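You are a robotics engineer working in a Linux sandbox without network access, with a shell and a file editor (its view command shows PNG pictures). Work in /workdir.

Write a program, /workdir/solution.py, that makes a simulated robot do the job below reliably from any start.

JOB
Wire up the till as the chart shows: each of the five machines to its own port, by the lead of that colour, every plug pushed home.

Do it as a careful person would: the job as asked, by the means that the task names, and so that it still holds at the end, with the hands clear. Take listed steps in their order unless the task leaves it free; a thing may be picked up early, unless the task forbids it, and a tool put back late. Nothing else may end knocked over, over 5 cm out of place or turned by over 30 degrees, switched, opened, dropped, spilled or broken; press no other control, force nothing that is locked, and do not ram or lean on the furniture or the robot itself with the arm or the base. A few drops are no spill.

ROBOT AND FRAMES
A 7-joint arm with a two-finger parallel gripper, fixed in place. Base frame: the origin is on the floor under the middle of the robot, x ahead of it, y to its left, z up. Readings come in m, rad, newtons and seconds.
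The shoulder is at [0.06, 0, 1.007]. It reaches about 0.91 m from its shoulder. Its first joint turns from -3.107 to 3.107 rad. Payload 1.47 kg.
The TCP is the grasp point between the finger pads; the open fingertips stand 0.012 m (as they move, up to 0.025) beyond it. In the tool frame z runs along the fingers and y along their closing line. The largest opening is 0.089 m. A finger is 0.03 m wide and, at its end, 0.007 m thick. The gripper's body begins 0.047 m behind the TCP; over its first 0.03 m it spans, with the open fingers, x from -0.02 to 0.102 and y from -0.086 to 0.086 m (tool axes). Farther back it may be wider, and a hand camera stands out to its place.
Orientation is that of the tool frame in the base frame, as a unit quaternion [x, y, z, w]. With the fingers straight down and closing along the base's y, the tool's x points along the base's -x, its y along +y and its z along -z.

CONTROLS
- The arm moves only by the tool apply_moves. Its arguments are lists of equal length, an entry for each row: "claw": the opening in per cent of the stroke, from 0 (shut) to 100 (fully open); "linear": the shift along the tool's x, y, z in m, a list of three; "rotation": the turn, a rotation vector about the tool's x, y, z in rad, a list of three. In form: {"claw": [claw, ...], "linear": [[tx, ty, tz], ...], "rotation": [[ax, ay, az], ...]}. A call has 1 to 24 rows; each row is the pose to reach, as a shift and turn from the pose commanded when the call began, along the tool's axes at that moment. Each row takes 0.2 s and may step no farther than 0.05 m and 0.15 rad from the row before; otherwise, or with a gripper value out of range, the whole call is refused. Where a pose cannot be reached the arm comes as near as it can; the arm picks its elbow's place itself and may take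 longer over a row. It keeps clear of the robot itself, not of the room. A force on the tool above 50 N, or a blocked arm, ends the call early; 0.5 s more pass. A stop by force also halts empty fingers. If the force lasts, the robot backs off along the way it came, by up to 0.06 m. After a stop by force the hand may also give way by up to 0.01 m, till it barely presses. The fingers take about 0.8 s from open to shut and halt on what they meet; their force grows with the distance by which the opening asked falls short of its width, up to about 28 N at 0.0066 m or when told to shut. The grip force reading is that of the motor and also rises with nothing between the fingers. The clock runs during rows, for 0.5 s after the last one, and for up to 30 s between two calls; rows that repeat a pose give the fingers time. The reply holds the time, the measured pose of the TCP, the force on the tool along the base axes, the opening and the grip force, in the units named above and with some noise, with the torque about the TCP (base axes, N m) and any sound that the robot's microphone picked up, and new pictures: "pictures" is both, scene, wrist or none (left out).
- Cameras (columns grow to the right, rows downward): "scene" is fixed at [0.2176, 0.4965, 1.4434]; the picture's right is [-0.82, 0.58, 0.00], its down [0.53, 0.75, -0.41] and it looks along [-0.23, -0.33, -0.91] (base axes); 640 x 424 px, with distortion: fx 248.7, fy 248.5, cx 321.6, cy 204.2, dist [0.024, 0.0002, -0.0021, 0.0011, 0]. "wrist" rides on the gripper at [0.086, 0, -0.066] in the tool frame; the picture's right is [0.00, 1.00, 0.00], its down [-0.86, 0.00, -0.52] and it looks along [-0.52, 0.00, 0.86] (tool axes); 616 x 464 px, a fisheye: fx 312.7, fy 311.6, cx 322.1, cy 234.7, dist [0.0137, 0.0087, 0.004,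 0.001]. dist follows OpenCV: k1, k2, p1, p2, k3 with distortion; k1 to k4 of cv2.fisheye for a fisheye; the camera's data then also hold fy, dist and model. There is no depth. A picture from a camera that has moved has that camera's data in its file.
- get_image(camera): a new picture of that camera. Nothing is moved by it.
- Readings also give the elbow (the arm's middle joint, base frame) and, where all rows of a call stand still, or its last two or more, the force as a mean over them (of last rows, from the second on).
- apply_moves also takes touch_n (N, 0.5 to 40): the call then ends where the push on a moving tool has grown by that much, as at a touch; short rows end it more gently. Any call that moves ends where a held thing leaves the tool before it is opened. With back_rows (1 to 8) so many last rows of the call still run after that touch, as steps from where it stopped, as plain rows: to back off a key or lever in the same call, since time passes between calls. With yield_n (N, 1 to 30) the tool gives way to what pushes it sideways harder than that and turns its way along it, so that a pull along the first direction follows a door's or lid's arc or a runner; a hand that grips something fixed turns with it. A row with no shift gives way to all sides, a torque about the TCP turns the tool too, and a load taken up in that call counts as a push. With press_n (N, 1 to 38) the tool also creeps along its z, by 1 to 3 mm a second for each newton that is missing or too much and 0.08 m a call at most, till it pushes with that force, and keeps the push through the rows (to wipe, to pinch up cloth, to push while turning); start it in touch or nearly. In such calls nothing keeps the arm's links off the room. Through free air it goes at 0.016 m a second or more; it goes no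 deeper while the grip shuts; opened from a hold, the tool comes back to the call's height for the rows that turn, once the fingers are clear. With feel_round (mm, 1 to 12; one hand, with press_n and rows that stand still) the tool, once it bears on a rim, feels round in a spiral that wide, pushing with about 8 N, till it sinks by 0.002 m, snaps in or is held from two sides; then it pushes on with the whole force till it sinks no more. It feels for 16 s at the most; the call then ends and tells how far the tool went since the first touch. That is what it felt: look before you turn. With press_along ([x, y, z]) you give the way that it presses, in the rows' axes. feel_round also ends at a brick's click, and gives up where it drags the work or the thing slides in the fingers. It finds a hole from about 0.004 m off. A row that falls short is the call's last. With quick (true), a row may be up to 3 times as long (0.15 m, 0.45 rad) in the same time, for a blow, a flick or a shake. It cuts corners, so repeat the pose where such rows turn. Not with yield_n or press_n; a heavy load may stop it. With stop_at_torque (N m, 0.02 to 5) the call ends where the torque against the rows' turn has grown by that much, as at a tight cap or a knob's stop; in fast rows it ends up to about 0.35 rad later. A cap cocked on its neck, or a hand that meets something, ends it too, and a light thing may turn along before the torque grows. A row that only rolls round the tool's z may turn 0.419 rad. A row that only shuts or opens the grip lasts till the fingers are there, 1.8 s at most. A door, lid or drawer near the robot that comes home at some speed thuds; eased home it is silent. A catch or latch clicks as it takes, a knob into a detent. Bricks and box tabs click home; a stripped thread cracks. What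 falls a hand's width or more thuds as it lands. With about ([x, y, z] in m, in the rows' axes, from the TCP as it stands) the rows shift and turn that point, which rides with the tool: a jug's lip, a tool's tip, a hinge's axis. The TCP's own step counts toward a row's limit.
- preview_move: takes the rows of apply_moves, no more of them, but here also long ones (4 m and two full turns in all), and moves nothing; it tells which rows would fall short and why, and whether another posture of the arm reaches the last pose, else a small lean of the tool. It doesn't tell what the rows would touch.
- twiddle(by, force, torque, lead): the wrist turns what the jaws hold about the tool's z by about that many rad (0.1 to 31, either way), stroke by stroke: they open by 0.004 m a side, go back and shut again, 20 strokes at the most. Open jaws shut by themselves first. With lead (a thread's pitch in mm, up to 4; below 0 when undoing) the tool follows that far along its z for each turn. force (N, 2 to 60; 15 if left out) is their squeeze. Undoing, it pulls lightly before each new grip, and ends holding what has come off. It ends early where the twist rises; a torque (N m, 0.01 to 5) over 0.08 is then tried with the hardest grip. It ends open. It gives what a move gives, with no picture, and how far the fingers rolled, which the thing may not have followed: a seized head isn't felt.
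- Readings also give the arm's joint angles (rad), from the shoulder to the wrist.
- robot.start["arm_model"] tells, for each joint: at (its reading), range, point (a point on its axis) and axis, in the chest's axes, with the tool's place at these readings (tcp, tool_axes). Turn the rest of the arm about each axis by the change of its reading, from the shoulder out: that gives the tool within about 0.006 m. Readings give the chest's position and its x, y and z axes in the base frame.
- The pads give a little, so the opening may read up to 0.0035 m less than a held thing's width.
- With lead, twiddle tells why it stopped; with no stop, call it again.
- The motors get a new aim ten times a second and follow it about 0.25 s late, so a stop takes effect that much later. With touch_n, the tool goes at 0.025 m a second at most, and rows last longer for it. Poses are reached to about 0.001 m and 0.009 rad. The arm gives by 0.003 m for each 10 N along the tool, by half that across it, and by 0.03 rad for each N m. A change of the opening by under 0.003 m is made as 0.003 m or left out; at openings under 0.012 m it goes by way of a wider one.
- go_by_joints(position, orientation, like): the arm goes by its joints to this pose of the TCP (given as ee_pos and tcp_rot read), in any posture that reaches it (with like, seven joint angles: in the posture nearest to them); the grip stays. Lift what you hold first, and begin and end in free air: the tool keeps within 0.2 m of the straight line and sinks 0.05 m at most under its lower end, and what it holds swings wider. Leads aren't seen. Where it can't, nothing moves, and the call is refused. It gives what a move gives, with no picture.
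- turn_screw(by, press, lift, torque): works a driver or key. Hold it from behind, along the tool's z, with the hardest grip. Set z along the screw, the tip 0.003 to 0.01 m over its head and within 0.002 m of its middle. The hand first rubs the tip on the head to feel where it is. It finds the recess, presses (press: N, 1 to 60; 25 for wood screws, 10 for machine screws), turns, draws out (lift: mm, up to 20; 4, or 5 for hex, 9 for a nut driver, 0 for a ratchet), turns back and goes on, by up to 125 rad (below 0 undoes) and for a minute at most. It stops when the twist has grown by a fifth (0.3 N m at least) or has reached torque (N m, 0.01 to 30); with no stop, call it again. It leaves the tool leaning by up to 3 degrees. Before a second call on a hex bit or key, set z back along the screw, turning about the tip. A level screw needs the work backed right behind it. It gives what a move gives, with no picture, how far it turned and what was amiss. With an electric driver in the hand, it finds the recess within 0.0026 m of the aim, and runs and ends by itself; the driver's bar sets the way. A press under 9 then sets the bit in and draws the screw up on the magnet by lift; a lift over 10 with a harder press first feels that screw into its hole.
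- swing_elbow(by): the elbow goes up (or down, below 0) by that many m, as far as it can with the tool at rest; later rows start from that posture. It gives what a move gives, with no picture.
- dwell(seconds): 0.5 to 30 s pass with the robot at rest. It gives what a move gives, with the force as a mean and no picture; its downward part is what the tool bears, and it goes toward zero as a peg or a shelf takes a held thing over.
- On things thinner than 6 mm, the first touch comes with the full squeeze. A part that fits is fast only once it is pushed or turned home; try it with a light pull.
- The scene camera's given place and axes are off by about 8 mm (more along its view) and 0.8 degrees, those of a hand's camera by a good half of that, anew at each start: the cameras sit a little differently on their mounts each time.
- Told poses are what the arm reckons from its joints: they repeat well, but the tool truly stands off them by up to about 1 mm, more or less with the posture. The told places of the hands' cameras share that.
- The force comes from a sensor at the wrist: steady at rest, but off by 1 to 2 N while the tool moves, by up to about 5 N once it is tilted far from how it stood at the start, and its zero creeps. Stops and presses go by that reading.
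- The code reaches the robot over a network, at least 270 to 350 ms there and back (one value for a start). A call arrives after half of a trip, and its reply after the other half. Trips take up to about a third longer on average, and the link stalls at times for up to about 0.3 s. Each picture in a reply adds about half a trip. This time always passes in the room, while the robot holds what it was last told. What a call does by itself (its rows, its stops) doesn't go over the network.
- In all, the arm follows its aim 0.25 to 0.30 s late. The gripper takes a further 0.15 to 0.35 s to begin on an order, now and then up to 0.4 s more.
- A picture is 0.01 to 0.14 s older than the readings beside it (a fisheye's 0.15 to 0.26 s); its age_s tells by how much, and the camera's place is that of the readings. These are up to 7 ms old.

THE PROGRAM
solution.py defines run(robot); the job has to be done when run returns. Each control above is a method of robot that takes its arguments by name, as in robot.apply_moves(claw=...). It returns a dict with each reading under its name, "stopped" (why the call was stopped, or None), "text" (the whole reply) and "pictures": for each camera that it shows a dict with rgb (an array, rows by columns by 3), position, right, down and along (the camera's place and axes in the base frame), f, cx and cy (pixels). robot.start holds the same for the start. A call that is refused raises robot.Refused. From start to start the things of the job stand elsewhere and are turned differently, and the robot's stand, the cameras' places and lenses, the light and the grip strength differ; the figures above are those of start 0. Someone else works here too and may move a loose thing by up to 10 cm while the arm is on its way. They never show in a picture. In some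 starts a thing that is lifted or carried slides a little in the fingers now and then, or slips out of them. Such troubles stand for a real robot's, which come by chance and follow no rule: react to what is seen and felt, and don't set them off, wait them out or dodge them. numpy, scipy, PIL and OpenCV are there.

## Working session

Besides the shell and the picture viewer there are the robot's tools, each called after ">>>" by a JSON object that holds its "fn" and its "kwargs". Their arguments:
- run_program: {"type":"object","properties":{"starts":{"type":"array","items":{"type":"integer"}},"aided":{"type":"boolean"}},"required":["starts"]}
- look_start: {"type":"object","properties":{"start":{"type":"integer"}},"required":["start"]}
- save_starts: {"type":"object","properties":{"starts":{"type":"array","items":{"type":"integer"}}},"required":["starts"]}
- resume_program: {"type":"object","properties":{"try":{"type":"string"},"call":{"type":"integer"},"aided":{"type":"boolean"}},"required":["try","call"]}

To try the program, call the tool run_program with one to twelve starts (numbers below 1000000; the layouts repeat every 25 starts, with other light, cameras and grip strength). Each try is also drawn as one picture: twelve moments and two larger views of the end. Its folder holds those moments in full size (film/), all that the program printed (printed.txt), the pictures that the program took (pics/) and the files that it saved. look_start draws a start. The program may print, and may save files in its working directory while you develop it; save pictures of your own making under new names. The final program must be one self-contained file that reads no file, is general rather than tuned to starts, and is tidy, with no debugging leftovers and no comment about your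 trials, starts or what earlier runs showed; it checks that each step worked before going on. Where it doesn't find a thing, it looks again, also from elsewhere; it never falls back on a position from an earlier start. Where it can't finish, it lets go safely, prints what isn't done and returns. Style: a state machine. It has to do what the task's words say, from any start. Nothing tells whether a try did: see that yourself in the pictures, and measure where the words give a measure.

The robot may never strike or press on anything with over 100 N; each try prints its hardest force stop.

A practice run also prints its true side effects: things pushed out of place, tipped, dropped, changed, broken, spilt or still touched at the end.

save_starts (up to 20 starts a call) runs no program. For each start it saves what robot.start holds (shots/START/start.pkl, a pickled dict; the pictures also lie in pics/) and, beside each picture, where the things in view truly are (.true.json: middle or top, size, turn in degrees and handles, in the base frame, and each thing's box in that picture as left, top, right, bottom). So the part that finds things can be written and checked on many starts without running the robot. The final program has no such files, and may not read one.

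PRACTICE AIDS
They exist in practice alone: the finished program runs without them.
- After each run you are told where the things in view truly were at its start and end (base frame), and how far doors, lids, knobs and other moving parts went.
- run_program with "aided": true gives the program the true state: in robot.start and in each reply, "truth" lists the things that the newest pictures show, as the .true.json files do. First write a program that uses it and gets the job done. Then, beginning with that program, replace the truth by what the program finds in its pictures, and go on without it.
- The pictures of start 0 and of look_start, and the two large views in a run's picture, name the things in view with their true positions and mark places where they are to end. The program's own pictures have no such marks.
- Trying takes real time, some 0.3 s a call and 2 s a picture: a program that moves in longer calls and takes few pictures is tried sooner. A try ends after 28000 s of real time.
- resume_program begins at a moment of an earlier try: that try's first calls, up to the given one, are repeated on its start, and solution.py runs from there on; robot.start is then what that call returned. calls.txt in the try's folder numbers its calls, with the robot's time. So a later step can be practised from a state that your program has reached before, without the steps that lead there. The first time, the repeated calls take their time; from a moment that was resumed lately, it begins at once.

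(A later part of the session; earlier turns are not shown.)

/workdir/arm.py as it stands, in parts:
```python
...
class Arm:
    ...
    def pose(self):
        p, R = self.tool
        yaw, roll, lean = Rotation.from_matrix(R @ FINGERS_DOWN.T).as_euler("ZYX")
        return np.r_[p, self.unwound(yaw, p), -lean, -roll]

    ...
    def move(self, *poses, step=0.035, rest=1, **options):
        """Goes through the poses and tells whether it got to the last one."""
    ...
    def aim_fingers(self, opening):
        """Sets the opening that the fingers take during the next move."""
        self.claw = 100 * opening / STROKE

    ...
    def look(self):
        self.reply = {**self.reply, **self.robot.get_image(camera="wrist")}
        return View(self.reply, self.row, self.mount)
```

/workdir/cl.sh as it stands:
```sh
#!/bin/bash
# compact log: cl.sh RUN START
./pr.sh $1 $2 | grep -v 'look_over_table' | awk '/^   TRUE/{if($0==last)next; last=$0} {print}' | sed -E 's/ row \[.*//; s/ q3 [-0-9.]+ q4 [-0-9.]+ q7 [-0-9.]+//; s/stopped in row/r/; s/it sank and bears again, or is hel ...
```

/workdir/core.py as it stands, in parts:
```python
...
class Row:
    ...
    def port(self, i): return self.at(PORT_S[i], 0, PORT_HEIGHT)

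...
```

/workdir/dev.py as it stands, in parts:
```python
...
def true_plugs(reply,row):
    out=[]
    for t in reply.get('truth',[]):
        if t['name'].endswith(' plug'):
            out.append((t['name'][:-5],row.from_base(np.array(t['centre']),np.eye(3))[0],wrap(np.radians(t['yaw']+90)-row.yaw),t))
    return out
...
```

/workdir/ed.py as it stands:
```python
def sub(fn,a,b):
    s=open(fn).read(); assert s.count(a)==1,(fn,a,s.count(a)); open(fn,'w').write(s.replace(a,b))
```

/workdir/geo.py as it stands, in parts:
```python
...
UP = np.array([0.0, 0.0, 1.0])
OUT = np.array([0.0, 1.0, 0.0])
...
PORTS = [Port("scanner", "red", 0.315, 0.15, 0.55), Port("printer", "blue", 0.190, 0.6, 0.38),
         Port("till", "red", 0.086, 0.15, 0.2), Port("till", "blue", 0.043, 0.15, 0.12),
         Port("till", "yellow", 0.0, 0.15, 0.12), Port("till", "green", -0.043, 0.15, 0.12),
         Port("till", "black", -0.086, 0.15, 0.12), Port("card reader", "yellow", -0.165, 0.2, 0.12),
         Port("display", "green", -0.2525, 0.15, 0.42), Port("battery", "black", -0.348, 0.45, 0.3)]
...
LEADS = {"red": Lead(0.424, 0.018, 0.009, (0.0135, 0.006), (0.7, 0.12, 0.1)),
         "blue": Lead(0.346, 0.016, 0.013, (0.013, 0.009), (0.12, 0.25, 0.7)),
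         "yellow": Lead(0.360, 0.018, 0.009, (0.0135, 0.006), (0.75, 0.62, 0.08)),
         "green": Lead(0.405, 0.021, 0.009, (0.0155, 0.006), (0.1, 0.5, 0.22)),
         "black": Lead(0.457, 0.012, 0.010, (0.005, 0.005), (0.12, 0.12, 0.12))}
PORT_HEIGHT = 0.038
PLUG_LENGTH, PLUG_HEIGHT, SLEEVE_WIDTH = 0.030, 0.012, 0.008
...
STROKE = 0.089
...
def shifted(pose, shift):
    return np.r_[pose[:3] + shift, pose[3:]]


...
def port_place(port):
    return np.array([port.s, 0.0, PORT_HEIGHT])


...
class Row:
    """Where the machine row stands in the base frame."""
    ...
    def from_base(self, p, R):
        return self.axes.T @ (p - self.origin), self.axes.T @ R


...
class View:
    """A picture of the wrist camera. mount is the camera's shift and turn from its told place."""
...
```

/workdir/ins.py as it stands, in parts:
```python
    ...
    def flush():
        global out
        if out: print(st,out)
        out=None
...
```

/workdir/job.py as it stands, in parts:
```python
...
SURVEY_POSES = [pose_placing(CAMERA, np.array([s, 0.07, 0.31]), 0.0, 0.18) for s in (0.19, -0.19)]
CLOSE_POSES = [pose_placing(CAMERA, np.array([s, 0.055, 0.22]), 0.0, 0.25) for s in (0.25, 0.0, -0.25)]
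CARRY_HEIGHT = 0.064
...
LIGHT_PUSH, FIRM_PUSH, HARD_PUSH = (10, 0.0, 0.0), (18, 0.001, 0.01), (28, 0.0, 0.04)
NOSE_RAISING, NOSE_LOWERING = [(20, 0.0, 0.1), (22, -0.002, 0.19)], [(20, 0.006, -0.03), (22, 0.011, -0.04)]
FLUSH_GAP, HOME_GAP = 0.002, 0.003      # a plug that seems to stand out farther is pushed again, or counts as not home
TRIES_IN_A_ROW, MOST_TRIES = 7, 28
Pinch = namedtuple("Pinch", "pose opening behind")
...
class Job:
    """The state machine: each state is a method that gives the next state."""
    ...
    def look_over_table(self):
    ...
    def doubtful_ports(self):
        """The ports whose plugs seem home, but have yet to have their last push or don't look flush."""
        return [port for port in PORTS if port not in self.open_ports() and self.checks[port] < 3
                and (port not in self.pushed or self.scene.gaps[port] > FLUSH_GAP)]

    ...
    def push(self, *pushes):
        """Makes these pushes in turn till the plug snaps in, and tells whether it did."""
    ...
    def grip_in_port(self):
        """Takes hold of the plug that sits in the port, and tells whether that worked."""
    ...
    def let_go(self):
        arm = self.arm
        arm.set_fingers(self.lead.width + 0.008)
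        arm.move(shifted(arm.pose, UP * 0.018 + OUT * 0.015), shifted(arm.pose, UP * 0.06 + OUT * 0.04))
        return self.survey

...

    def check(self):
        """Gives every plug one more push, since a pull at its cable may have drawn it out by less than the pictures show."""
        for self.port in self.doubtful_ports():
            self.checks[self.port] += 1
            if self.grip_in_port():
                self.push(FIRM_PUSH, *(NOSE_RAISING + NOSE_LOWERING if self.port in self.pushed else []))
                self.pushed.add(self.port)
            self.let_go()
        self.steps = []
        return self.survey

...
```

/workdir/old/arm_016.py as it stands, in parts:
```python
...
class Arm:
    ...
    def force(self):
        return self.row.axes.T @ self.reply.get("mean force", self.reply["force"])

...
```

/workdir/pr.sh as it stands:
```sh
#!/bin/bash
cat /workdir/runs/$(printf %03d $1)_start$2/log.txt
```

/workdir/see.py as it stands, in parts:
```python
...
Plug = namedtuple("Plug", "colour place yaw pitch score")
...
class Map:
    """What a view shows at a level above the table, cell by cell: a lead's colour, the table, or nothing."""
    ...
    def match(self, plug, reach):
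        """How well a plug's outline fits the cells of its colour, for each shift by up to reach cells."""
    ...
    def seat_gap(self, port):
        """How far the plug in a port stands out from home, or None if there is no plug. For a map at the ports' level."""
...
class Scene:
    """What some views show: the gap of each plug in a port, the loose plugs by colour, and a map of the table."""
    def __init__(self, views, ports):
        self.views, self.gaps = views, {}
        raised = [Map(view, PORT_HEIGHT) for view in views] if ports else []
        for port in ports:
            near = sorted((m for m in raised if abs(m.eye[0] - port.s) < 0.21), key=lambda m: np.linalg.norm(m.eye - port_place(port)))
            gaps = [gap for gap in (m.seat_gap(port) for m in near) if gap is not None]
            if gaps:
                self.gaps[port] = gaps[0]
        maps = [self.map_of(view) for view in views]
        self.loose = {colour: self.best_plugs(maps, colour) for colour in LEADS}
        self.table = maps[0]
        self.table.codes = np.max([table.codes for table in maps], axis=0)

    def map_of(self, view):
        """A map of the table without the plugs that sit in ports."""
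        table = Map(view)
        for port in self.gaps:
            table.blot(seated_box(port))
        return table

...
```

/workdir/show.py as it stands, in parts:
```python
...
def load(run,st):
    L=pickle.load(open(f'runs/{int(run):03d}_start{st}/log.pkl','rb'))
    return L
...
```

View /workdir/v/seq030.png

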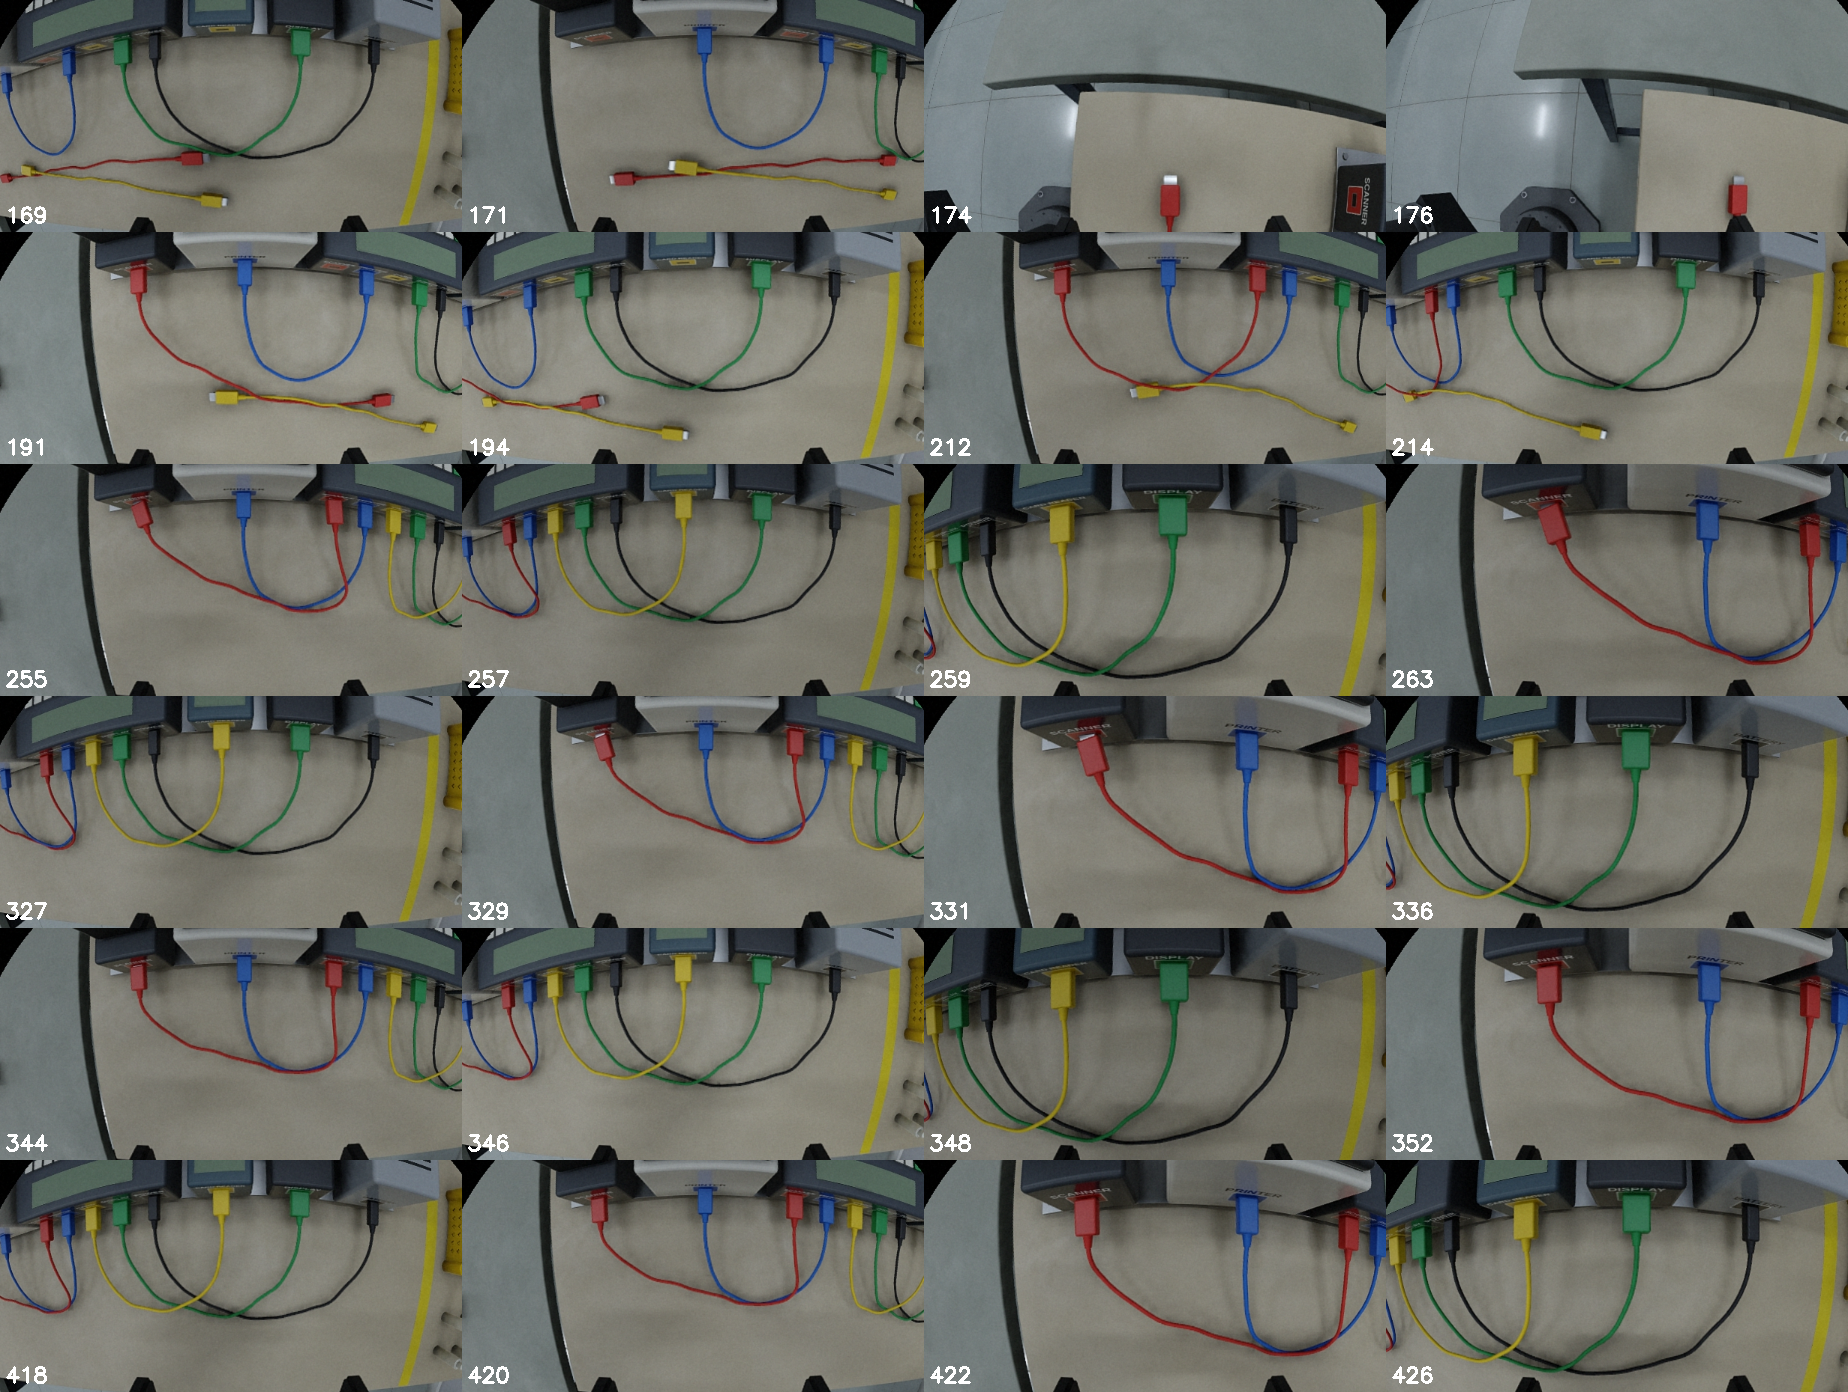

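>>> {"fn": "run_program", "kwargs": {"starts": [543203], "aided": true}}

```text
start 543203: the program ran to its end; ended at 804 s after 322 calls; force stops 0; side effects: none; picture: runs/031_start543203/film.png
truly, at the start (base frame, m): red lead middle [0.28, 0.363, 0.743]; red plug middle [0.441, 0.225, 0.746], turned -130.0 degrees; red plug middle [0.119, 0.501, 0.746], turned 48.0 degrees; blue lead middle [0.366, 0.412, 0.744]; blue plug middle [0.513, 0.324, 0.746], turned -113.0 degrees; blue plug middle [0.236, 0.526, 0.746], turned 45.0 degrees; yellow lead middle [0.303, 0.305, 0.743]; yellow plug middle [0.195, 0.449, 0.748], turned 36.0 degrees; yellow plug middle [0.41, 0.161, 0.746], turned -142.0 degrees; green lead middle [0.405, 0.358, 0.743]; green plug middle [0.308, 0.534, 0.746], turned 32.0 degrees; green plug middle [0.499, 0.181, 0.746], turned -139.0 degrees; black lead middle [0.51, 0.208, 0.743]; black plug middle [0.35, 0.368, 0.746], turned 35.0 degrees; black plug middle [0.666, 0.044, 0.746], turned -149.0 degrees; wiring chart middle [0.613, 0.688, 0.909], turned -46.0 degrees
truly, at the end (base frame, m): red lead middle [0.272, 0.472, 0.761]; red plug middle [0.398, 0.471, 0.778], turned -45.0 degrees; red plug middle [0.236, 0.633, 0.778], turned -45.0 degrees; blue lead middle [0.316, 0.432, 0.761]; blue plug middle [0.43, 0.442, 0.778], turned -45.0 degrees; blue plug middle [0.326, 0.546, 0.778], turned -45.0 degrees; yellow lead middle [0.454, 0.289, 0.764]; yellow plug middle [0.459, 0.41, 0.778], turned -45.0 degrees; yellow plug middle [0.576, 0.293, 0.778], turned -45.0 degrees; green lead middle [0.497, 0.237, 0.76]; green plug middle [0.49, 0.379, 0.778], turned -45.0 degrees; green plug middle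 [0.638, 0.231, 0.778], turned -45.0 degrees; black lead middle [0.541, 0.184, 0.758]; black plug middle [0.52, 0.349, 0.778], turned -45.0 degrees; black plug middle [0.706, 0.164, 0.778], turned -45.0 degrees; rack leg middle [0.75, -0.078, 0.776], turned -45.0 degrees
All five machines are wired to the till.
| prin/blu pick | till/blu pick | disp/gre tug pick | till/gre pick | batt/bla pick | till/bla pick | scan/red pick | till/red pick | card/yel pick | till/yel pick look_closer check look_closer finish t=803
```

```bash
cd /workdir && cat exp5.py | head -70; ./cl.sh 31 543203 | tail -n 100 | cut -c1-230 | head -40
```

```text
def run0(robot):
    job=Job(robot); arm=job.arm
    arm.row=Row(0.43472742560950156, 0.45656511339391653, 0.7401001463147785, 0.7860049626529781)
    arm.mount=np.array([5.8874023323492876e-05, 0.0008842177762511455, 0.0038509694901398823, -0.010127898704733861, -0.0016191259789415764, -0.004466314451475811])
    job.scene=True
    def slide(place,yaw,roll,shift,newtons,lean=0.0):
        place=np.r_[np.array(place)*0.001,PLUG_HEIGHT]; yaw=arm.unwound(np.radians(yaw),place)
        edge=np.array([np.sign(-lean)*FINGER_WIDTH/2,np.sign(roll)*FINGER_THICKNESS,FINGER_TIP])
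        pose=pose_placing(edge,place,yaw,lean,roll)
        if abs(roll)>0:
            other=pose_placing(edge*[1,-1,1],place,yaw,lean,roll)
            pose=max(pose,other,key=lambda p:p[2])
        say('===== slide',place,roll,shift,newtons,'clear',clearance(pose,0,MACHINES))
        back=-tool_axes(*pose[3:])[:,2]
        arm.aim_fingers(0.0)
        arm.move(shifted(pose,back*0.1+OUT*0.03),shifted(pose,back*0.02))
        arm.move(shifted(pose,-UP*0.003),step=0.003,touch_n=2)
        arm.move(shifted(arm.pose,np.r_[np.array(shift)*0.001,0]),step=0.005,press_n=newtons,press_along=(arm.tool[1].T@-UP).tolist())
        arm.look()
        arm.move(shifted(arm.pose,UP*0.1))
        arm.look()
    slide((292,108),111,0,(0,50),3)
    slide((170,196),97,0,(0,-30),3)
    slide((-44,32),-80,0.4,(0,40),3)
    slide((-190,34),-81,0.4,(-40,50),5)
    slide((109,248),91,0,(-40,-20),2,lean=-0.3)
    slide((298,79),89,0,(0,30),6)
#237 find_socket t615 [-0.1,36.8,62.5] [0,0.12,0] F [0.1,0.4,-0.1] w17.9 touch_n=12  rel [-0.1,14.0,-0.1]
#238 find_socket t617 [-0.1,32.2,62.9] [0,0.12,0] F [0,1.6,-0.7] w17.9 touch_n=3 STOP r 6: touch rel [-0.1,9.4,0.3]
#239 push/push/find_socket t619 [0.1,29.3,63.2] [0,0.11,0] F [-0.2,7.8,1.4] w17.9 press_n=10  rel [0.1,6.5,0.6]
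===== push_home ('till','yellow') yel(17,122,33|0.88)
#240 push/push/push_home t622 [0.3,24.0,63.1] [0,0.11,0.0] F [-0.2,16.7,5.3] w17.9 press_n=18  rel [0.3,1.2,0.5]
       heard: snap
===== let_go ('till','yellow') yel(17,122,33|0.88)
#241 set_fingers/let_go t624 [0.3,24.2,63.1] [0,0.11,0.0] F [-0.1,0.8,-0.1] w26.0   
#242 let_go t626 [0.1,57.8,123.3] [0,0.13,0.0] F [0.1,0.4,0.0] w26.0   
   TRUE 
   SEEN  GAPS disp/gre:0.9 prin/blu:0.0 scan/red:2.2 card/yel:1.0 batt/bla:-0.3 till/yel:1.1 till/gre:0.6 till/bla:0.1 till/blu:0.2 till/red:1.1
===== look_closer ('till','yellow') yel(17,122,33|0.88)
#247 look_closer t636 [-249.2,122.2,133.9] [0.0,0.25,0.0] F [-0.2,0.5,0.1] w88.8   
#248 pic64 look_closer
#249 look_closer t640 [-1.4,121.3,135.3] [0,0.25,0.0] F [-0.3,0.4,0.0] w88.8   
#250 pic65 look_closer
#251 look_closer t643 [250.7,122.2,134.3] [0,0.25,0.0] F [-0.3,0.1,0.1] w88.8   
#252 pic66 look_closer
   SEEN  GAPS disp/gre:0.5 prin/blu:-0.4 scan/red:2.3 card/yel:0.8 batt/bla:-0.1 till/yel:1.0 till/gre:0.5 till/bla:-0.3 till/blu:0.1 till/red:0.5
===== check ('till','yellow') yel(17,122,33|0.88)
#253 grip_in_port/check t647 [314.2,32.2,87.0] [0,0.55,0.0] F [-0.1,-0.1,0.5] w34.5   
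#254 grip_in_port/check t650 [314.9,33.4,61.9] [0,0.56,0] F [0,0.3,0.6] w34.5 touch_n=3  
#255 set_fingers/grip_in_port/check t652 [314.8,33.4,62.0] [0,0.56,0] F [-0.4,0.2,0.4] w17.9   
#256 push/push/check t655 [315.5,30.3,62.6] [0,0.54,-0.01] F [-5.6,17.6,6.1] w17.9 press_n=18  rel [0.5,-0.6,0.2]
===== let_go ('scanner','red') yel(17,122,33|0.88)
#257 set_fingers/let_go/check t658 [315.5,30.3,62.7] [0.0,0.54,-0.01] F [-0.3,0.2,0.3] w26.0   
#258 let_go/check t659 [314.3,63.9,121.9] [0,0.56,-0.01] F [-0.1,0.1,-0.2] w26.0   
#259 grip_in_port/check t662 [190.3,27.5,86.9] [0.01,0.38,0.0] F [-0.1,0.2,0.2] w32.0   
#260 grip_in_port/check t664 [190.1,28.0,61.4] [0,0.38,0.01] F [-0.1,0.4,0.3] w32.0 touch_n=3  
#261 set_fingers/grip_in_port/check t667 [190.1,28.1,61.4] [0,0.38,0.01] F [0,0.3,0.1] w16.1   
#262 push/push/check t669 [190.4,27.8,61.6] [0,0.37,-0.01] F [-3.1,18.1,6.2] w16.1 press_n=18  rel [0.4,-0.4,-0.4]
===== let_go ('printer','blue') yel(17,122,33|0.88)
#263 set_fingers/let_go/check t672 [190.3,27.9,61.6] [0,0.38,0] F [0.0,0.4,0.0] w23.9   
#264 let_go/check t674 [190.6,60.6,121.5] [0,0.39,0] F [-0.3,0,0.3] w23.9   
#265 grip_in_port/check t676 [85.8,25.2,85.1] [0,0.2,0.0] F [-0.3,0.6,-0.2] w34.0   
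#266 grip_in_port/check t679 [86.1,25.5,61.6] [0.0,0.21,0.0] F [-0.1,0.5,-0.3] w34.0 touch_n=3  
#267 set_fingers/grip_in_port/check t681 [86.2,25.2,61.8] [0.0,0.21,0.0] F [0.4,0.1,-0.1] w17.9   
#268 push/push/check t684 [86.2,24.8,61.9] [0.0,0.2,0] F [-1.1,18.1,7.1] w17.9 press_n=18  rel [0.2,0.2,1.2]
===== let_go ('till','red') yel(17,122,33|0.88)
#269 set_fingers/let_go/check t686 [86.2,24.8,61.9] [0.0,0.2,0] F [0.2,0.5,-0.4] w26.0   
```

```bash
cd /workdir && python - <<'E'
import pickle
d=pickle.load(open('runs/031_start543203/log.pkl','rb')); print(d['row'].tolist(), d['mount'].tolist())
open('exp6.py','w').write(f'''
def run0(robot):
    job=Job(robot); arm=job.arm
    arm.row=Row(*{d['row'].tolist()}); arm.mount=np.array({d['mount'].tolist()})
    job.filled=set(PORTS); job.snapped=set(PORTS); job.port=PORTS[0]
    def report(tag):
        arm.aim_fingers(STROKE); arm.move(CLOSE_POSES[0]); v=arm.look(); job.scene=Scene([v],job.filled)
        for c,p,y,t in true_plugs(arm.reply,arm.row):
            if p[0]>0.05: print(tag,c,(p*1000).round(1).tolist(),'yaw %.1f'%np.degrees(y),{{k:v for k,v in t.items() if k not in('name','centre','box','size','yaw')}})
        print(tag,'gaps',{{p.machine+p.colour:round(g*1000,1) for p,g in job.scene.gaps.items()}})
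    report('end')
    job.grip_in_port()
    arm.move(shifted(arm.pose,OUT*0.002),step=0.0003,touch_n=2,rest=4); print('pull',arm.reply['text'][-300:],arm.force)
    job.let_go(); report('pulled')
    job.grip_in_port(); print('snap',job.push(FIRM_PUSH)); job.let_go(); report('firm')
    job.grip_in_port(); print('snap',job.push(FIRM_PUSH,*NOSE_LOWERING)); job.let_go(); report('lowering')
    job.grip_in_port(); print('snap',job.push(FIRM_PUSH,*NOSE_RAISING)); job.let_go(); report('raising')
    job.grip_in_port(); print('snap',job.push(HARD_PUSH)); job.let_go(); report('hard')
''')
E
cat geo.py see.py arm.py job.py dev.py exp6.py > solution.py
```

```text
[0.47029681474054635, 0.42060833506490203, 0.7399001445089004, 0.7853930044549919] [-0.0027813867587806835, 0.002504366181543273, 0.0021751004968034735, 0.0011916831755524751, -0.0021205354017093813, 0.005078616959624724]
```

>>> {"fn": "resume_program", "kwargs": {"try": "030_start543203", "call": 377, "aided": true}}

```text
start 543203: the program ran to its end; ended at 1049 s after 46 calls; force stops 0; side effects: none; picture: runs/032_start543203/film.png
truly, at the start (base frame, m): red lead middle [0.28, 0.363, 0.743]; red plug middle [0.441, 0.225, 0.746], turned -130.0 degrees; red plug middle [0.119, 0.501, 0.746], turned 48.0 degrees; blue lead middle [0.366, 0.412, 0.744]; blue plug middle [0.513, 0.324, 0.746], turned -113.0 degrees; blue plug middle [0.236, 0.526, 0.746], turned 45.0 degrees; yellow lead middle [0.303, 0.305, 0.743]; yellow plug middle [0.195, 0.449, 0.748], turned 36.0 degrees; yellow plug middle [0.41, 0.161, 0.746], turned -142.0 degrees; green lead middle [0.405, 0.358, 0.743]; green plug middle [0.308, 0.534, 0.746], turned 32.0 degrees; green plug middle [0.499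, 0.181, 0.746], turned -139.0 degrees; black lead middle [0.51, 0.208, 0.743]; black plug middle [0.35, 0.368, 0.746], turned 35.0 degrees; black plug middle [0.666, 0.044, 0.746], turned -149.0 degrees; wiring chart middle [0.613, 0.688, 0.909], turned -46.0 degrees
truly, at the end (base frame, m): red lead middle [0.272, 0.472, 0.758]; red plug middle [0.398, 0.471, 0.778], turned -45.0 degrees; red plug middle [0.236, 0.632, 0.776], turned -45.0 degrees; blue lead middle [0.316, 0.432, 0.761]; blue plug middle [0.43, 0.442, 0.778], turned -45.0 degrees; blue plug middle [0.326, 0.546, 0.778], turned -45.0 degrees; yellow lead middle [0.454, 0.289, 0.764]; yellow plug middle [0.459, 0.41, 0.778], turned -45.0 degrees; yellow plug middle [0.576, 0.293, 0.778], turned -45.0 degrees; green lead middle [0.497, 0.237, 0.761]; green plug middle [0.49, 0.379, 0.778], turned -45.0 degrees; green plug middle [0.638, 0.231, 0.778], turned -45.0 degrees; black lead middle [0.541, 0.184, 0.758]; black plug middle [0.52, 0.349, 0.778], turned -45.0 degrees; black plug middle [0.705, 0.164, 0.778], turned -45.0 degrees; wiring chart middle [0.613, 0.688, 0.909], turned -46.0 degrees
84]}
end red [315.1, 16.2, 36.1] yaw 0.0 {'tilt': 94, 'foot_top_z': [0.769, 0.784]}
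end blue [190.7, 13.4, 38.1] yaw 0.0 {'tilt': 90, 'foot_top_z': [0.772, 0.784]}
end gaps {'scannerred': np.float64(1.1), 'tillred': np.float64(0.7), 'printerblue': np.float64(-0.4)}
pull low a turn about the tool's z of: [2.443, -4.538]
chest position: [0.0, -0.0001, 1.007]
chest axes: [[1.0, 0.0, 0.0], [0.0, 1.0, 0.0], [0.0, 0.0, 1.0]]
stopped in row 5: the force on the tool changed by as much as was asked; the commanded pose now lies on the row's line, as far along as the tool got [-0.42426334 -0.14142354  0.3       ]
pulled red [86.8, 15.5, 38.1] yaw 0.0 {'tilt': 90, 'foot_top_z': [0.772, 0.784]}
pulled red [315.1, 16.2, 37.1] yaw 0.0 {'tilt': 94, 'foot_top_z': [0.769, 0.784]}
pulled blue [190.7, 13.4, 38.1] yaw 0.0 {'tilt': 90, 'foot_top_z': [0.772, 0.784]}
pulled gaps {'scannerred': np.float64(0.9), 'tillred': np.float64(0.3), 'tillblue': np.float64(0.3), 'printerblue': np.float64(-0.4)}
snap False
firm red [86.8, 15.5, 38.1] yaw 0.0 {'tilt': 90, 'foot_top_z': [0.772, 0.784]}
firm red [315.1, 16.2, 37.1] yaw 0.0 {'tilt': 94, 'foot_top_z': [0.769, 0.784]}
firm blue [190.7, 13.4, 38.1] yaw 0.0 {'tilt': 90, 'foot_top_z': [0.772, 0.784]}
firm gaps {'scannerred': np.float64(1.1), 'tillred': np.float64(0.3), 'printerblue': np.float64(-0.4)}
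snap False
lowering red [86.8, 15.5, 38.1] yaw 0.0 {'tilt': 90, 'foot_top_z': [0.772, 0.784]}
lowering red [315.9, 15.5, 38.1] yaw 0.0 {'tilt': 89, 'foot_top_z': [0.772, 0.785]}
lowering blue [190.7, 13.4, 38.1] yaw 0.0 {'tilt': 90, 'foot_top_z': [0.772, 0.784]}
lowering gaps {'scannerred': np.float64(0.4), 'tillred': np.float64(0.4), 'tillblue': np.float64(0.4), 'printerblue': np.float64(-0.5)}
snap False
raising red [86.8, 15.5, 38.1] yaw 0.0 {'tilt': 90, 'foot_top_z': [0.772, 0.784]}
raising red [315.1, 16.2, 35.1] yaw 0.0 {'tilt': 97, 'foot_top_z': [0.766, 0.784]}
raising blue [190.7, 13.4, 38.1] yaw 0.0 {'tilt': 90, 'foot_top_z': [0.772, 0.784]}
raising gaps {'scannerred': np.float64(1.5), 'tillred': np.float64(0.6), 'printerblue': np.float64(-0.2)}
snap False
hard red [86.8, 15.5, 38.1] yaw 0.0 {'tilt': 90, 'foot_top_z': [0.772, 0.784]}
hard red [315.1, 16.2, 36.1] yaw 0.0 {'tilt': 96, 'foot_top_z': [0.767, 0.784]}
hard blue [190.7, 13.4, 38.1] yaw 0.0 {'tilt': 90, 'foot_top_z': [0.772, 0.784]}
hard gaps {'scannerred': np.float64(1.6), 'tillred': np.float64(0.3), 'tillblue': np.float64(0.2), 'printerblue': np.float64(-0.5)}
 t=1048
```

```bash
cd /workdir && python - <<'E'
s=open('exp6.py').read()
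head=s[:s.index("    report('end')")].replace("if p[0]>0.05:","if abs(p[0]-job.port.s)<0.015:").replace("arm.move(CLOSE_POSES[0])","arm.move(min(CLOSE_POSES,key=lambda q:abs(q[0]-job.port.s)))").replace("round(g*1000,1) for p,g in job.scene.gaps.items()","float(round(g*1000,1)) for p,g in job.scene.gaps.items() if p==job.port")
open('exp7.py','w').write(head+'''    print('START',[l for l in robot.start['text'].split('\\n') if 'heard' in l])
    job.let_go(); report('end')
    for job.port in (PORTS[0],PORTS[2],PORTS[7]):
        report('before'); job.grip_in_port(); p0=arm.pose; out=[]
        for k in range(1,9):
            arm.move(shifted(p0,OUT*0.001*k),step=0.0005,rest=3); out.append('%.1fmm:%.1fN%s'%((arm.pose[1]-p0[1])*1000,arm.force[1],''.join(l for l in arm.reply['text'].split('\\n') if 'heard' in l)))
        print(job.port.machine,'pull',' '.join(out))
        print('snap',job.push(FIRM_PUSH)); job.let_go(); report('back')
''')
E
cat geo.py see.py arm.py job.py dev.py exp7.py > solution.py
```

```text
(no output)
```

>>> {"fn": "resume_program", "kwargs": {"try": "030_start543203", "call": 296, "aided": true}}

```text
start 543203: the program ran to its end; ended at 896 s after 58 calls; force stops 0; side effects: none; picture: runs/033_start543203/film.png
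truly, at the start (base frame, m): red lead middle [0.28, 0.363, 0.743]; red plug middle [0.441, 0.225, 0.746], turned -130.0 degrees; red plug middle [0.119, 0.501, 0.746], turned 48.0 degrees; blue lead middle [0.366, 0.412, 0.744]; blue plug middle [0.513, 0.324, 0.746], turned -113.0 degrees; blue plug middle [0.236, 0.526, 0.746], turned 45.0 degrees; yellow lead middle [0.303, 0.305, 0.743]; yellow plug middle [0.195, 0.449, 0.748], turned 36.0 degrees; yellow plug middle [0.41, 0.161, 0.746], turned -142.0 degrees; green lead middle [0.405, 0.358, 0.743]; green plug middle [0.308, 0.534, 0.746], turned 32.0 degrees; green plug middle [0.499, 0.181, 0.746], turned -139.0 degrees; black lead middle [0.51, 0.208, 0.743]; black plug middle [0.35, 0.368, 0.746], turned 35.0 degrees; black plug middle [0.666, 0.044, 0.746], turned -149.0 degrees; wiring chart middle [0.613, 0.688, 0.909], turned -46.0 degrees
truly, at the end (base frame, m): red lead middle [0.271, 0.463, 0.751]; red plug middle [0.398, 0.471, 0.778], turned -45.0 degrees; red plug middle [0.216, 0.625, 0.746], turned -30.0 degrees; blue lead middle [0.316, 0.432, 0.762]; blue plug middle [0.43, 0.442, 0.778], turned -45.0 degrees; blue plug middle [0.326, 0.546, 0.778], turned -45.0 degrees; yellow lead middle [0.454, 0.289, 0.764]; yellow plug middle [0.459, 0.41, 0.778], turned -45.0 degrees; yellow plug middle [0.576, 0.293, 0.778], turned -45.0 degrees; green lead middle [0.497, 0.237, 0.761]; green plug middle [0.49, 0.379, 0.778], turned -45.0 degrees; green plug middle [0.638, 0.231, 0.778], turned -45.0 degrees; black lead middle [0.541, 0.184, 0.757]; black plug middle [0.52, 0.349, 0.778], turned -45.0 degrees; black plug middle [0.705, 0.164, 0.778], turned -45.0 degrees; rack leg middle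 [0.75, -0.078, 0.776], turned -45.0 degrees
START []
end red [315.1, 16.2, 36.1] yaw 0.0 {'tilt': 95, 'foot_top_z': [0.768, 0.784]}
end gaps {'scannerred': 1.2}
before red [315.1, 16.2, 36.1] yaw 0.0 {'tilt': 95, 'foot_top_z': [0.768, 0.784]}
before gaps {'scannerred': 1.4}
scanner pull 0.0mm:-2.4N -0.1mm:-5.1N 1.0mm:-7.8N 8.6mm:-3.4Nheard: pop 7.6mm:5.6N 6.0mm:6.7N 6.1mm:4.0N 6.6mm:1.8N
snap False
back red [324.3, 35.3, 6.1] yaw 15.0 {'tilt': 90, 'foot_top_z': [0.74, 0.752]}
back gaps {}
before red [86.8, 15.5, 38.1] yaw 0.0 {'tilt': 90, 'foot_top_z': [0.772, 0.784]}
before gaps {'tillred': 0.3}
till pull 0.1mm:-1.9N 0.5mm:-7.4N 2.5mm:-7.9N 3.8mm:-8.3N 8.9mm:0.7Nheard: pop 7.2mm:5.5N 7.2mm:5.5N 7.3mm:5.1N
snap True
back red [86.8, 15.5, 38.1] yaw 0.0 {'tilt': 90, 'foot_top_z': [0.772, 0.784]}
back gaps {'tillred': 0.3}
before yellow [-165.0, 15.5, 38.1] yaw 0.0 {'tilt': 90, 'foot_top_z': [0.772, 0.784]}
before gaps {'card readeryellow': 0.5}
card reader pull 0.1mm:-3.2N 0.1mm:-5.0N 2.5mm:-7.9N 7.8mm:-2.2Nheard: pop 6.8mm:6.6N 6.7mm:8.3N 6.7mm:8.3N 6.8mm:5.3N
snap True
back yellow [-165.0, 15.5, 38.1] yaw 0.0 {'tilt': 90, 'foot_top_z': [0.772, 0.784]}
back gaps {'card readeryellow': 0.8}
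 t=894
```

```bash
cd /workdir && python - <<'E'
s=open('exp6.py').read()
head=s[:s.index("    def report")]
open('exp8.py','w').write(head+'''    def views():
        arm.aim_fingers(STROKE); vs=[]
        for pose in sorted(CLOSE_POSES,key=lambda q:abs(q[0]-arm.pose[0])): arm.move(pose); vs.append(arm.look())
        job.scene=Scene(vs,job.filled)
    views()
    rng=np.random.default_rng(1)
    for rnd in range(3):
        for job.port in PORTS:
            job.grip_in_port(); a=[-1,1][(PORTS.index(job.port)+rnd)%2]*rng.uniform(0.06,0.15)*(1 if rnd==0 else 1.5)
            a=max(a,0.03-job.port.lean)
            job.push((15,0.0,a)); job.let_go()
        views()
''')
E
cat geo.py see.py arm.py job.py dev.py exp8.py > solution.py
```

```text
(no output)
```

>>> {"fn": "resume_program", "kwargs": {"try": "030_start543203", "call": 377, "aided": true}}

```text
start 543203: the program ran to its end; ended at 1418 s after 204 calls; force stops 0; side effects: none; picture: runs/034_start543203/film.png
truly, at the start (base frame, m): red lead middle [0.28, 0.363, 0.743]; red plug middle [0.441, 0.225, 0.746], turned -130.0 degrees; red plug middle [0.119, 0.501, 0.746], turned 48.0 degrees; blue lead middle [0.366, 0.412, 0.744]; blue plug middle [0.513, 0.324, 0.746], turned -113.0 degrees; blue plug middle [0.236, 0.526, 0.746], turned 45.0 degrees; yellow lead middle [0.303, 0.305, 0.743]; yellow plug middle [0.195, 0.449, 0.748], turned 36.0 degrees; yellow plug middle [0.41, 0.161, 0.746], turned -142.0 degrees; green lead middle [0.405, 0.358, 0.743]; green plug middle [0.308, 0.534, 0.746], turned 32.0 degrees; green plug middle [0.499, 0.181, 0.746], turned -139.0 degrees; black lead middle [0.51, 0.208, 0.743]; black plug middle [0.35, 0.368, 0.746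], turned 35.0 degrees; black plug middle [0.666, 0.044, 0.746], turned -149.0 degrees; wiring chart middle [0.613, 0.688, 0.909], turned -46.0 degrees
truly, at the end (base frame, m): red lead middle [0.272, 0.472, 0.763]; red plug middle [0.398, 0.47, 0.779], turned -45.0 degrees; red plug middle [0.236, 0.633, 0.779], turned -45.0 degrees; blue lead middle [0.315, 0.432, 0.759]; blue plug middle [0.43, 0.441, 0.777], turned -45.0 degrees; blue plug middle [0.326, 0.545, 0.777], turned -45.0 degrees; yellow lead middle [0.454, 0.289, 0.763]; yellow plug middle [0.459, 0.41, 0.779], turned -45.0 degrees; yellow plug middle [0.576, 0.293, 0.776], turned -45.0 degrees; green lead middle [0.496, 0.237, 0.758]; green plug middle [0.489, 0.379, 0.776], turned -45.0 degrees; green plug middle [0.638, 0.231, 0.778], turned -45.0 degrees; black lead middle [0.541, 0.184, 0.755]; black plug middle [0.52, 0.349, 0.779], turned -45.0 degrees; black plug middle [0.705, 0.163, 0.776], turned -45.0 degrees; wiring chart middle [0.613, 0.688, 0.909], turned -46.0 degrees
 t=1417
```

```bash
cd /workdir && cp old/final_028.py solution.py && cat > t31.py <<'E'
"""seated-plug tilt estimator against truth: t31.py RUN..."""
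import sys,glob,pickle,cv2,numpy as np
exec(open('geo.py').read()+open('see.py').read())
def tilt_of(maps,port,gap):
    near=[m for m in maps if abs(m.eye[0]-port.s)<0.35]
    def score(pitch):
        plug=Plug(port.colour,port_place(port)+OUT*(gap+PLUG_LENGTH/2)-UP*pitch*(PLUG_LENGTH+LEADS[port.colour].nose)/2,0.0,pitch,None)
        return np.mean([m.match(plug,2) for m in near],axis=0).max()
    return max(np.arange(-0.2,0.21,0.02),key=score)
res=[]
for run in sys.argv[1:]:
  for d in sorted(glob.glob('runs/%03d_*'%int(run))):
    L=pickle.load(open(d+'/log.pkl','rb'))['log']
    L=[e for e in L if e['tag'].startswith(('views','look_closer'))]
    for k in range(0,len(L)-2,3):
        vs=[];T={}
        for e in L[k:k+3]:
            e=dict(e,pictures={'wrist':dict(e['pictures']['wrist'],rgb=cv2.imdecode(e['pictures']['wrist']['rgb'],1))}); row=Row(*e['row']); vs.append(View(e,row,e['mount']))
            for t in e.get('truth',[]):
                if t['name'].endswith(' plug'):
                    p=row.from_base(np.array(t['centre']),np.eye(3))[0]
                    for port in PORTS:
                        if abs(p[0]-port.s)<0.01 and p[2]>0.025 and t['name'][:-5]==port.colour: T[port]=t['tilt']-90
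        sc=Scene(vs,set(PORTS)); maps=[Map(v,PORT_HEIGHT) for v in vs]
        if len(sc.gaps)<10: continue
        est={p:np.degrees(tilt_of(maps,p,sc.gaps[p])) for p in PORTS}
        print(d[5:],' '.join('%3.0f/%-3s(%.1f)'%(est[p],T.get(p,''),sc.gaps[p]*1000) for p in PORTS))
E
python t31.py 34 31 27
```

```text
034_start543203  11/4  (0.5)   1/0  (-0.5)   1/0  (0.3)   1/0  (-0.3)  -0/0  (0.5)  -0/0  (0.5)   1/0  (0.0)  -0/0  (0.8)  11/0  (0.5)   2/-1 (-0.1)
034_start543203   9/0  (0.5)   3/2  (0.3)  -2/-2 (0.3)   3/3  (0.5)  -2/-3 (0.9)   6/4  (1.1)  -1/-2 (-0.1)   5/4  (1.2)  11/-3 (0.5)   6/3  (0.3)
034_start543203  11/5  (1.4)  -1/-2 (-0.3)   6/5  (0.9)  -1/-2 (0.1)   5/3  (1.3)  -0/-1 (0.5)   5/3  (0.3)  -0/-1 (0.8)  11/4  (1.3)  -1/-3 (0.1)
034_start543203   7/-2 (0.4)   3/2  (0.3)  -3/-4 (0.3)   3/2  (0.5)  -0/-2 (0.7)   7/5  (1.5)  -1/-2 (-0.1)   6/5  (1.3)  11/0  (0.5)   9/5  (1.1)
031_start543203  11/0  (2.3)  -0/0  (-0.4)  -0/0  (0.5)  -0/-1 (0.1)  -0/-1 (1.0)   1/0  (0.5)   1/0  (-0.3)  -0/0  (0.8)  11/0  (0.5)   2/0  (-0.1)
031_start543203   9/1  (0.5)  -0/0  (-0.1)  -0/0  (0.4)  -0/0  (-0.2)   1/0  (0.8)  -0/0  (0.5)   1/-1 (-0.3)  -0/0  (0.9)  11/0  (0.7)   2/0  (0.1)
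027_start207   6/   (0.4)  -0/   (-0.2)  -0/   (0.2)  -0/   (-0.5)  -0/   (0.5)  -1/   (0.4)  -0/   (-0.9)  -0/   (0.1)   7/   (-0.1)   2/   (-0.5)
027_start207   6/   (0.0)  -0/   (-0.5)  -0/   (0.2)  -0/   (-0.5)   1/   (0.5)  -0/   (0.5)  -0/   (-0.5)  -0/   (0.3)   9/   (0.5)   5/   (-0.3)
027_start211   6/   (0.0)  -0/   (-0.5)  -1/   (-0.2)  -1/   (-0.6)  -0/   (0.2)   1/   (0.1)  -0/   (-1.2)  -0/   (0.1)  11/   (0.4)   2/   (-0.4)
027_start211  -0/   (0.0)   1/   (-0.5)  -0/   (0.0)  -0/   (-0.6)  -0/   (0.3)  -0/   (0.2)   1/   (-0.9)  -0/   (0.1)  11/   (0.3)   1/   (-0.5)
027_start216   7/   (0.6)   1/   (-0.7)  -3/   (0.3)  -0/   (-0.5)   1/   (0.5)  -0/   (-0.1)  -0/   (-1.0)  -0/   (0.1)  11/   (-0.4)   3/   (-1.0)
027_start216   7/   (0.5)  -0/   (-0.7)  -3/   (0.4)  -0/   (-0.5)   1/   (0.5)  -1/   (-0.1)  -0/   (-0.7)  -0/   (0.3)  11/   (-0.3)   2/   (-1.0)
027_start220   6/   (0.5)   1/   (-0.5)  -0/   (0.4)  -0/   (-0.1)   1/   (0.7)   1/   (0.5)  -0/   (-0.3)  -0/   (1.1)  11/   (0.6)   2/   (-0.8)
027_start220   6/   (0.3)   1/   (-1.0)  -0/   (0.1)  -0/   (-0.5)   1/   (0.8)  -0/   (0.3)  -0/   (-0.5)  -0/   (0.7)  10/   (0.3)   5/   (-1.3)
027_start303  11/   (1.5)   1/   (0.0)  -0/   (0.5)  -0/   (0.0)  -0/   (1.0)   1/   (0.5)   1/   (-0.2)  -0/   (0.3)  11/   (0.2)   2/   (-0.8)
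027_start303   8/   (0.8)   1/   (-0.1)  -0/   (0.3)  -0/   (0.0)  -0/   (0.8)  -0/   (0.4)  -0/   (-0.5)  -0/   (0.0)  11/   (0.1)   2/   (-0.7)
027_start307   6/   (0.1)   2/   (-0.5)   1/   (0.2)   1/   (0.0)   1/   (0.5)  -0/   (0.3)   1/   (-0.4)   1/   (-0.1)  11/   (-0.1)   2/   (-1.1)
027_start307   6/   (0.3)  -0/   (-0.5)  -0/   (0.2)   1/   (-0.3)  -0/   (0.5)  -0/   (0.4)  -0/   (-0.2)   1/   (0.3)  11/   (0.4)   1/   (-0.7)
027_start309   7/   (0.4)  -0/   (-0.4)  -1/   (0.2)  -0/   (-0.2)  -0/   (0.3)  -0/   (0.4)   1/   (-0.9)   1/   (0.9)  11/   (0.5)   6/   (-0.3)
027_start309   3/   (0.5)  -0/   (-0.1)   1/   (0.3)  -0/   (0.0)   1/   (0.8)   1/   (0.5)   1/   (-0.2)  -0/   (0.6)  11/   (0.4)   5/   (-0.7)
027_start310   6/   (0.4)   1/   (-0.5)  -0/   (0.3)  -0/   (-0.2)  -0/   (0.7)   1/   (0.5)   1/   (-0.5)   1/   (0.9)  11/   (0.3)   2/   (-0.9)
027_start310   6/   (0.4)   1/   (-0.5)   1/   (0.3)   1/   (-0.6)   1/   (0.3)  -0/   (0.3)   1/   (-1.1)  -0/   (0.1)  11/   (-0.3)   1/   (-0.9)
027_start311   7/   (0.4)  -0/   (-0.5)  -1/   (0.2)  -0/   (-0.3)  -0/   (0.8)  -0/   (0.3)  -0/   (-0.2)   1/   (0.4)  11/   (0.3)   5/   (-0.7)
027_start311   6/   (0.3)   1/   (-0.4)  -0/   (0.2)  -0/   (-0.5)  -0/   (0.7)  -0/   (0.4)   1/   (-0.7)  -0/   (0.3)  11/   (0.3)   3/   (-0.5)
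027_start315   2/   (0.2)  -0/   (-0.6)  -0/   (-0.1)   1/   (-0.3)   1/   (0.5)  -1/   (0.4)  -0/   (-1.2)  -0/   (0.3)  -0/   (0.3)   5/   (-0.5)
027_start315   6/   (0.0)  -0/   (-0.6)  -0/   (0.3)  -0/   (-0.1)   1/   (1.0)  -1/   (0.5)  -0/   (-1.1)  -0/   (0.4)   1/   (0.4)   2/   (-0.5)
027_start320   7/   (0.3)   1/   (-0.2)   1/   (0.3)  -0/   (-0.3)   1/   (0.7)  -0/   (0.3)   1/   (-0.1)  -0/   (0.9)  11/   (0.5)   2/   (-0.1)
027_start320   6/   (0.3)  -0/   (-0.4)  -0/   (0.2)  -0/   (0.1)   1/   (0.8)  -0/   (0.5)  -0/   (-0.1)  -0/   (1.0)  11/   (0.9)   2/   (0.1)
027_start324   6/   (0.1)  -0/   (-0.6)  -0/   (0.0)   1/   (-0.5)  -0/   (0.8)   1/   (0.4)  -0/   (-0.7)   1/   (0.9)  11/   (0.5)   3/   (-0.2)
027_start324   6/   (0.3)   1/   (-0.8)   1/   (-0.1)   1/   (-0.5)   1/   (0.5)   1/   (0.1)   1/   (-0.6)   1/   (0.9)  11/   (0.4)   3/   (-0.2)
```

```bash
cd /workdir && python - <<'E'
from ed import sub
sub('see.py','''        self.views, self.gaps = views, {}
        raised = [Map(view, PORT_HEIGHT) for view in views] if ports else []
        for port in ports:
            near = sorted((m for m in raised if abs(m.eye[0] - port.s) < 0.21), key=lambda m: np.linalg.norm(m.eye - port_place(port)))
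            gaps = [gap for gap in (m.seat_gap(port) for m in near) if gap is not None]
''','''        self.views, self.gaps = views, {}
        self.raised = [Map(view, PORT_HEIGHT) for view in views] if ports else []
        for port in ports:
            gaps = [gap for gap in (m.seat_gap(port) for m in self.maps_near(port, 0.21)) if gap is not None]
''')
sub('see.py','''    def map_of(self, view):
''','''    def maps_near(self, port, reach):
        """The maps at the ports' level that were taken near a port, the nearest first."""
        return sorted((m for m in self.raised if abs(m.eye[0] - port.s) < reach), key=lambda m: np.linalg.norm(m.eye - port_place(port)))

    def pitch(self, port):
        """How far the plug in a port points up. That needs close views from several sides."""
        middle, lever = port_place(port) + OUT * (self.gaps[port] + PLUG_LENGTH / 2), (PLUG_LENGTH + LEADS[port.colour].nose) / 2
        plugs = [Plug(port.colour, middle - UP * pitch * lever, 0.0, pitch, None) for pitch in np.linspace(-0.2, 0.2, 21)]
        return max(plugs, key=lambda plug: sum(m.match(plug, 2) for m in self.maps_near(port, 0.24)).max()).pitch

    def map_of(self, view):
''')
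sub('job.py','for s in (0.25, 0.0, -0.25)]','for s in np.linspace(0.25, -0.25, 5)]')
sub('job.py','''TRIES_IN_A_ROW, MOST_TRIES''','''STRAIGHT_PITCH = 0.07                   # one that seems to be tilted farther is straightened
TRIES_IN_A_ROW, MOST_TRIES''')
sub('job.py','''or don't look flush."""''','''or don't look flush and straight."""''')
sub('job.py','''and (port not in self.pushed or self.scene.gaps[port] > FLUSH_GAP)]''','''and (port not in self.pushed or self.scene.gaps[port] > FLUSH_GAP or abs(self.scene.pitch(port)) > STRAIGHT_PITCH)]''')
sub('job.py','''    def check(self):
''','''    def straightening(self):
        """The pushes that rock the plug in the port: against its tilt where that shows, else both ways."""
        pitch = self.scene.pitch(self.port)
        if abs(pitch) > STRAIGHT_PITCH:
            return NOSE_LOWERING if pitch > 0 else NOSE_RAISING[:1]
        return NOSE_RAISING + NOSE_LOWERING

    def check(self):
''')
sub('job.py','''*(NOSE_RAISING + NOSE_LOWERING if self.port in self.pushed else []))''','''*(self.straightening() if self.port in self.pushed else []))''')
s=open('exp6.py').read()
head=s[:s.index("    def report")]
open('exp9.py','w').write(head+'''    def views(tag):
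        job.look_over_table(); T={}
        vs=list(job.scene.views)
        for pose in sorted(CLOSE_POSES,key=lambda q:abs(q[0]-arm.pose[0])):
            arm.move(pose); vs.append(arm.look())
            for c,p,y,t in true_plugs(arm.reply,arm.row):
                for port in PORTS:
                    if abs(p[0]-port.s)<0.01 and c==port.colour: T[port]=t['tilt']-90
        job.scene=Scene(vs,job.filled)
        print(tag,' '.join('%3.0f/%-3s(%.1f)'%(np.degrees(job.scene.pitch(p)),T.get(p,''),job.scene.gaps[p]*1000) for p in PORTS))
    views('start')
    for rnd in range(2):
        for job.port in PORTS:
            job.grip_in_port(); job.push(*([(15,0.0,0.1),(15,-0.002,0.2+0.06*rnd)] if (PORTS.index(job.port)+rnd)%2 else [(15,0.006,-0.03),(15,0.012,-0.04),(15,0.016,-0.04)])); job.let_go()
        views('tilted')
        job.checks=Counter({p:1 for p in PORTS}); job.pushed=set(PORTS)
        while job.doubtful_ports():
            job.check(); views('checked')
''')
E
cat geo.py see.py arm.py job.py dev.py exp9.py > solution.py && python -m py_compile solution.py
```

```text
(no output)
```

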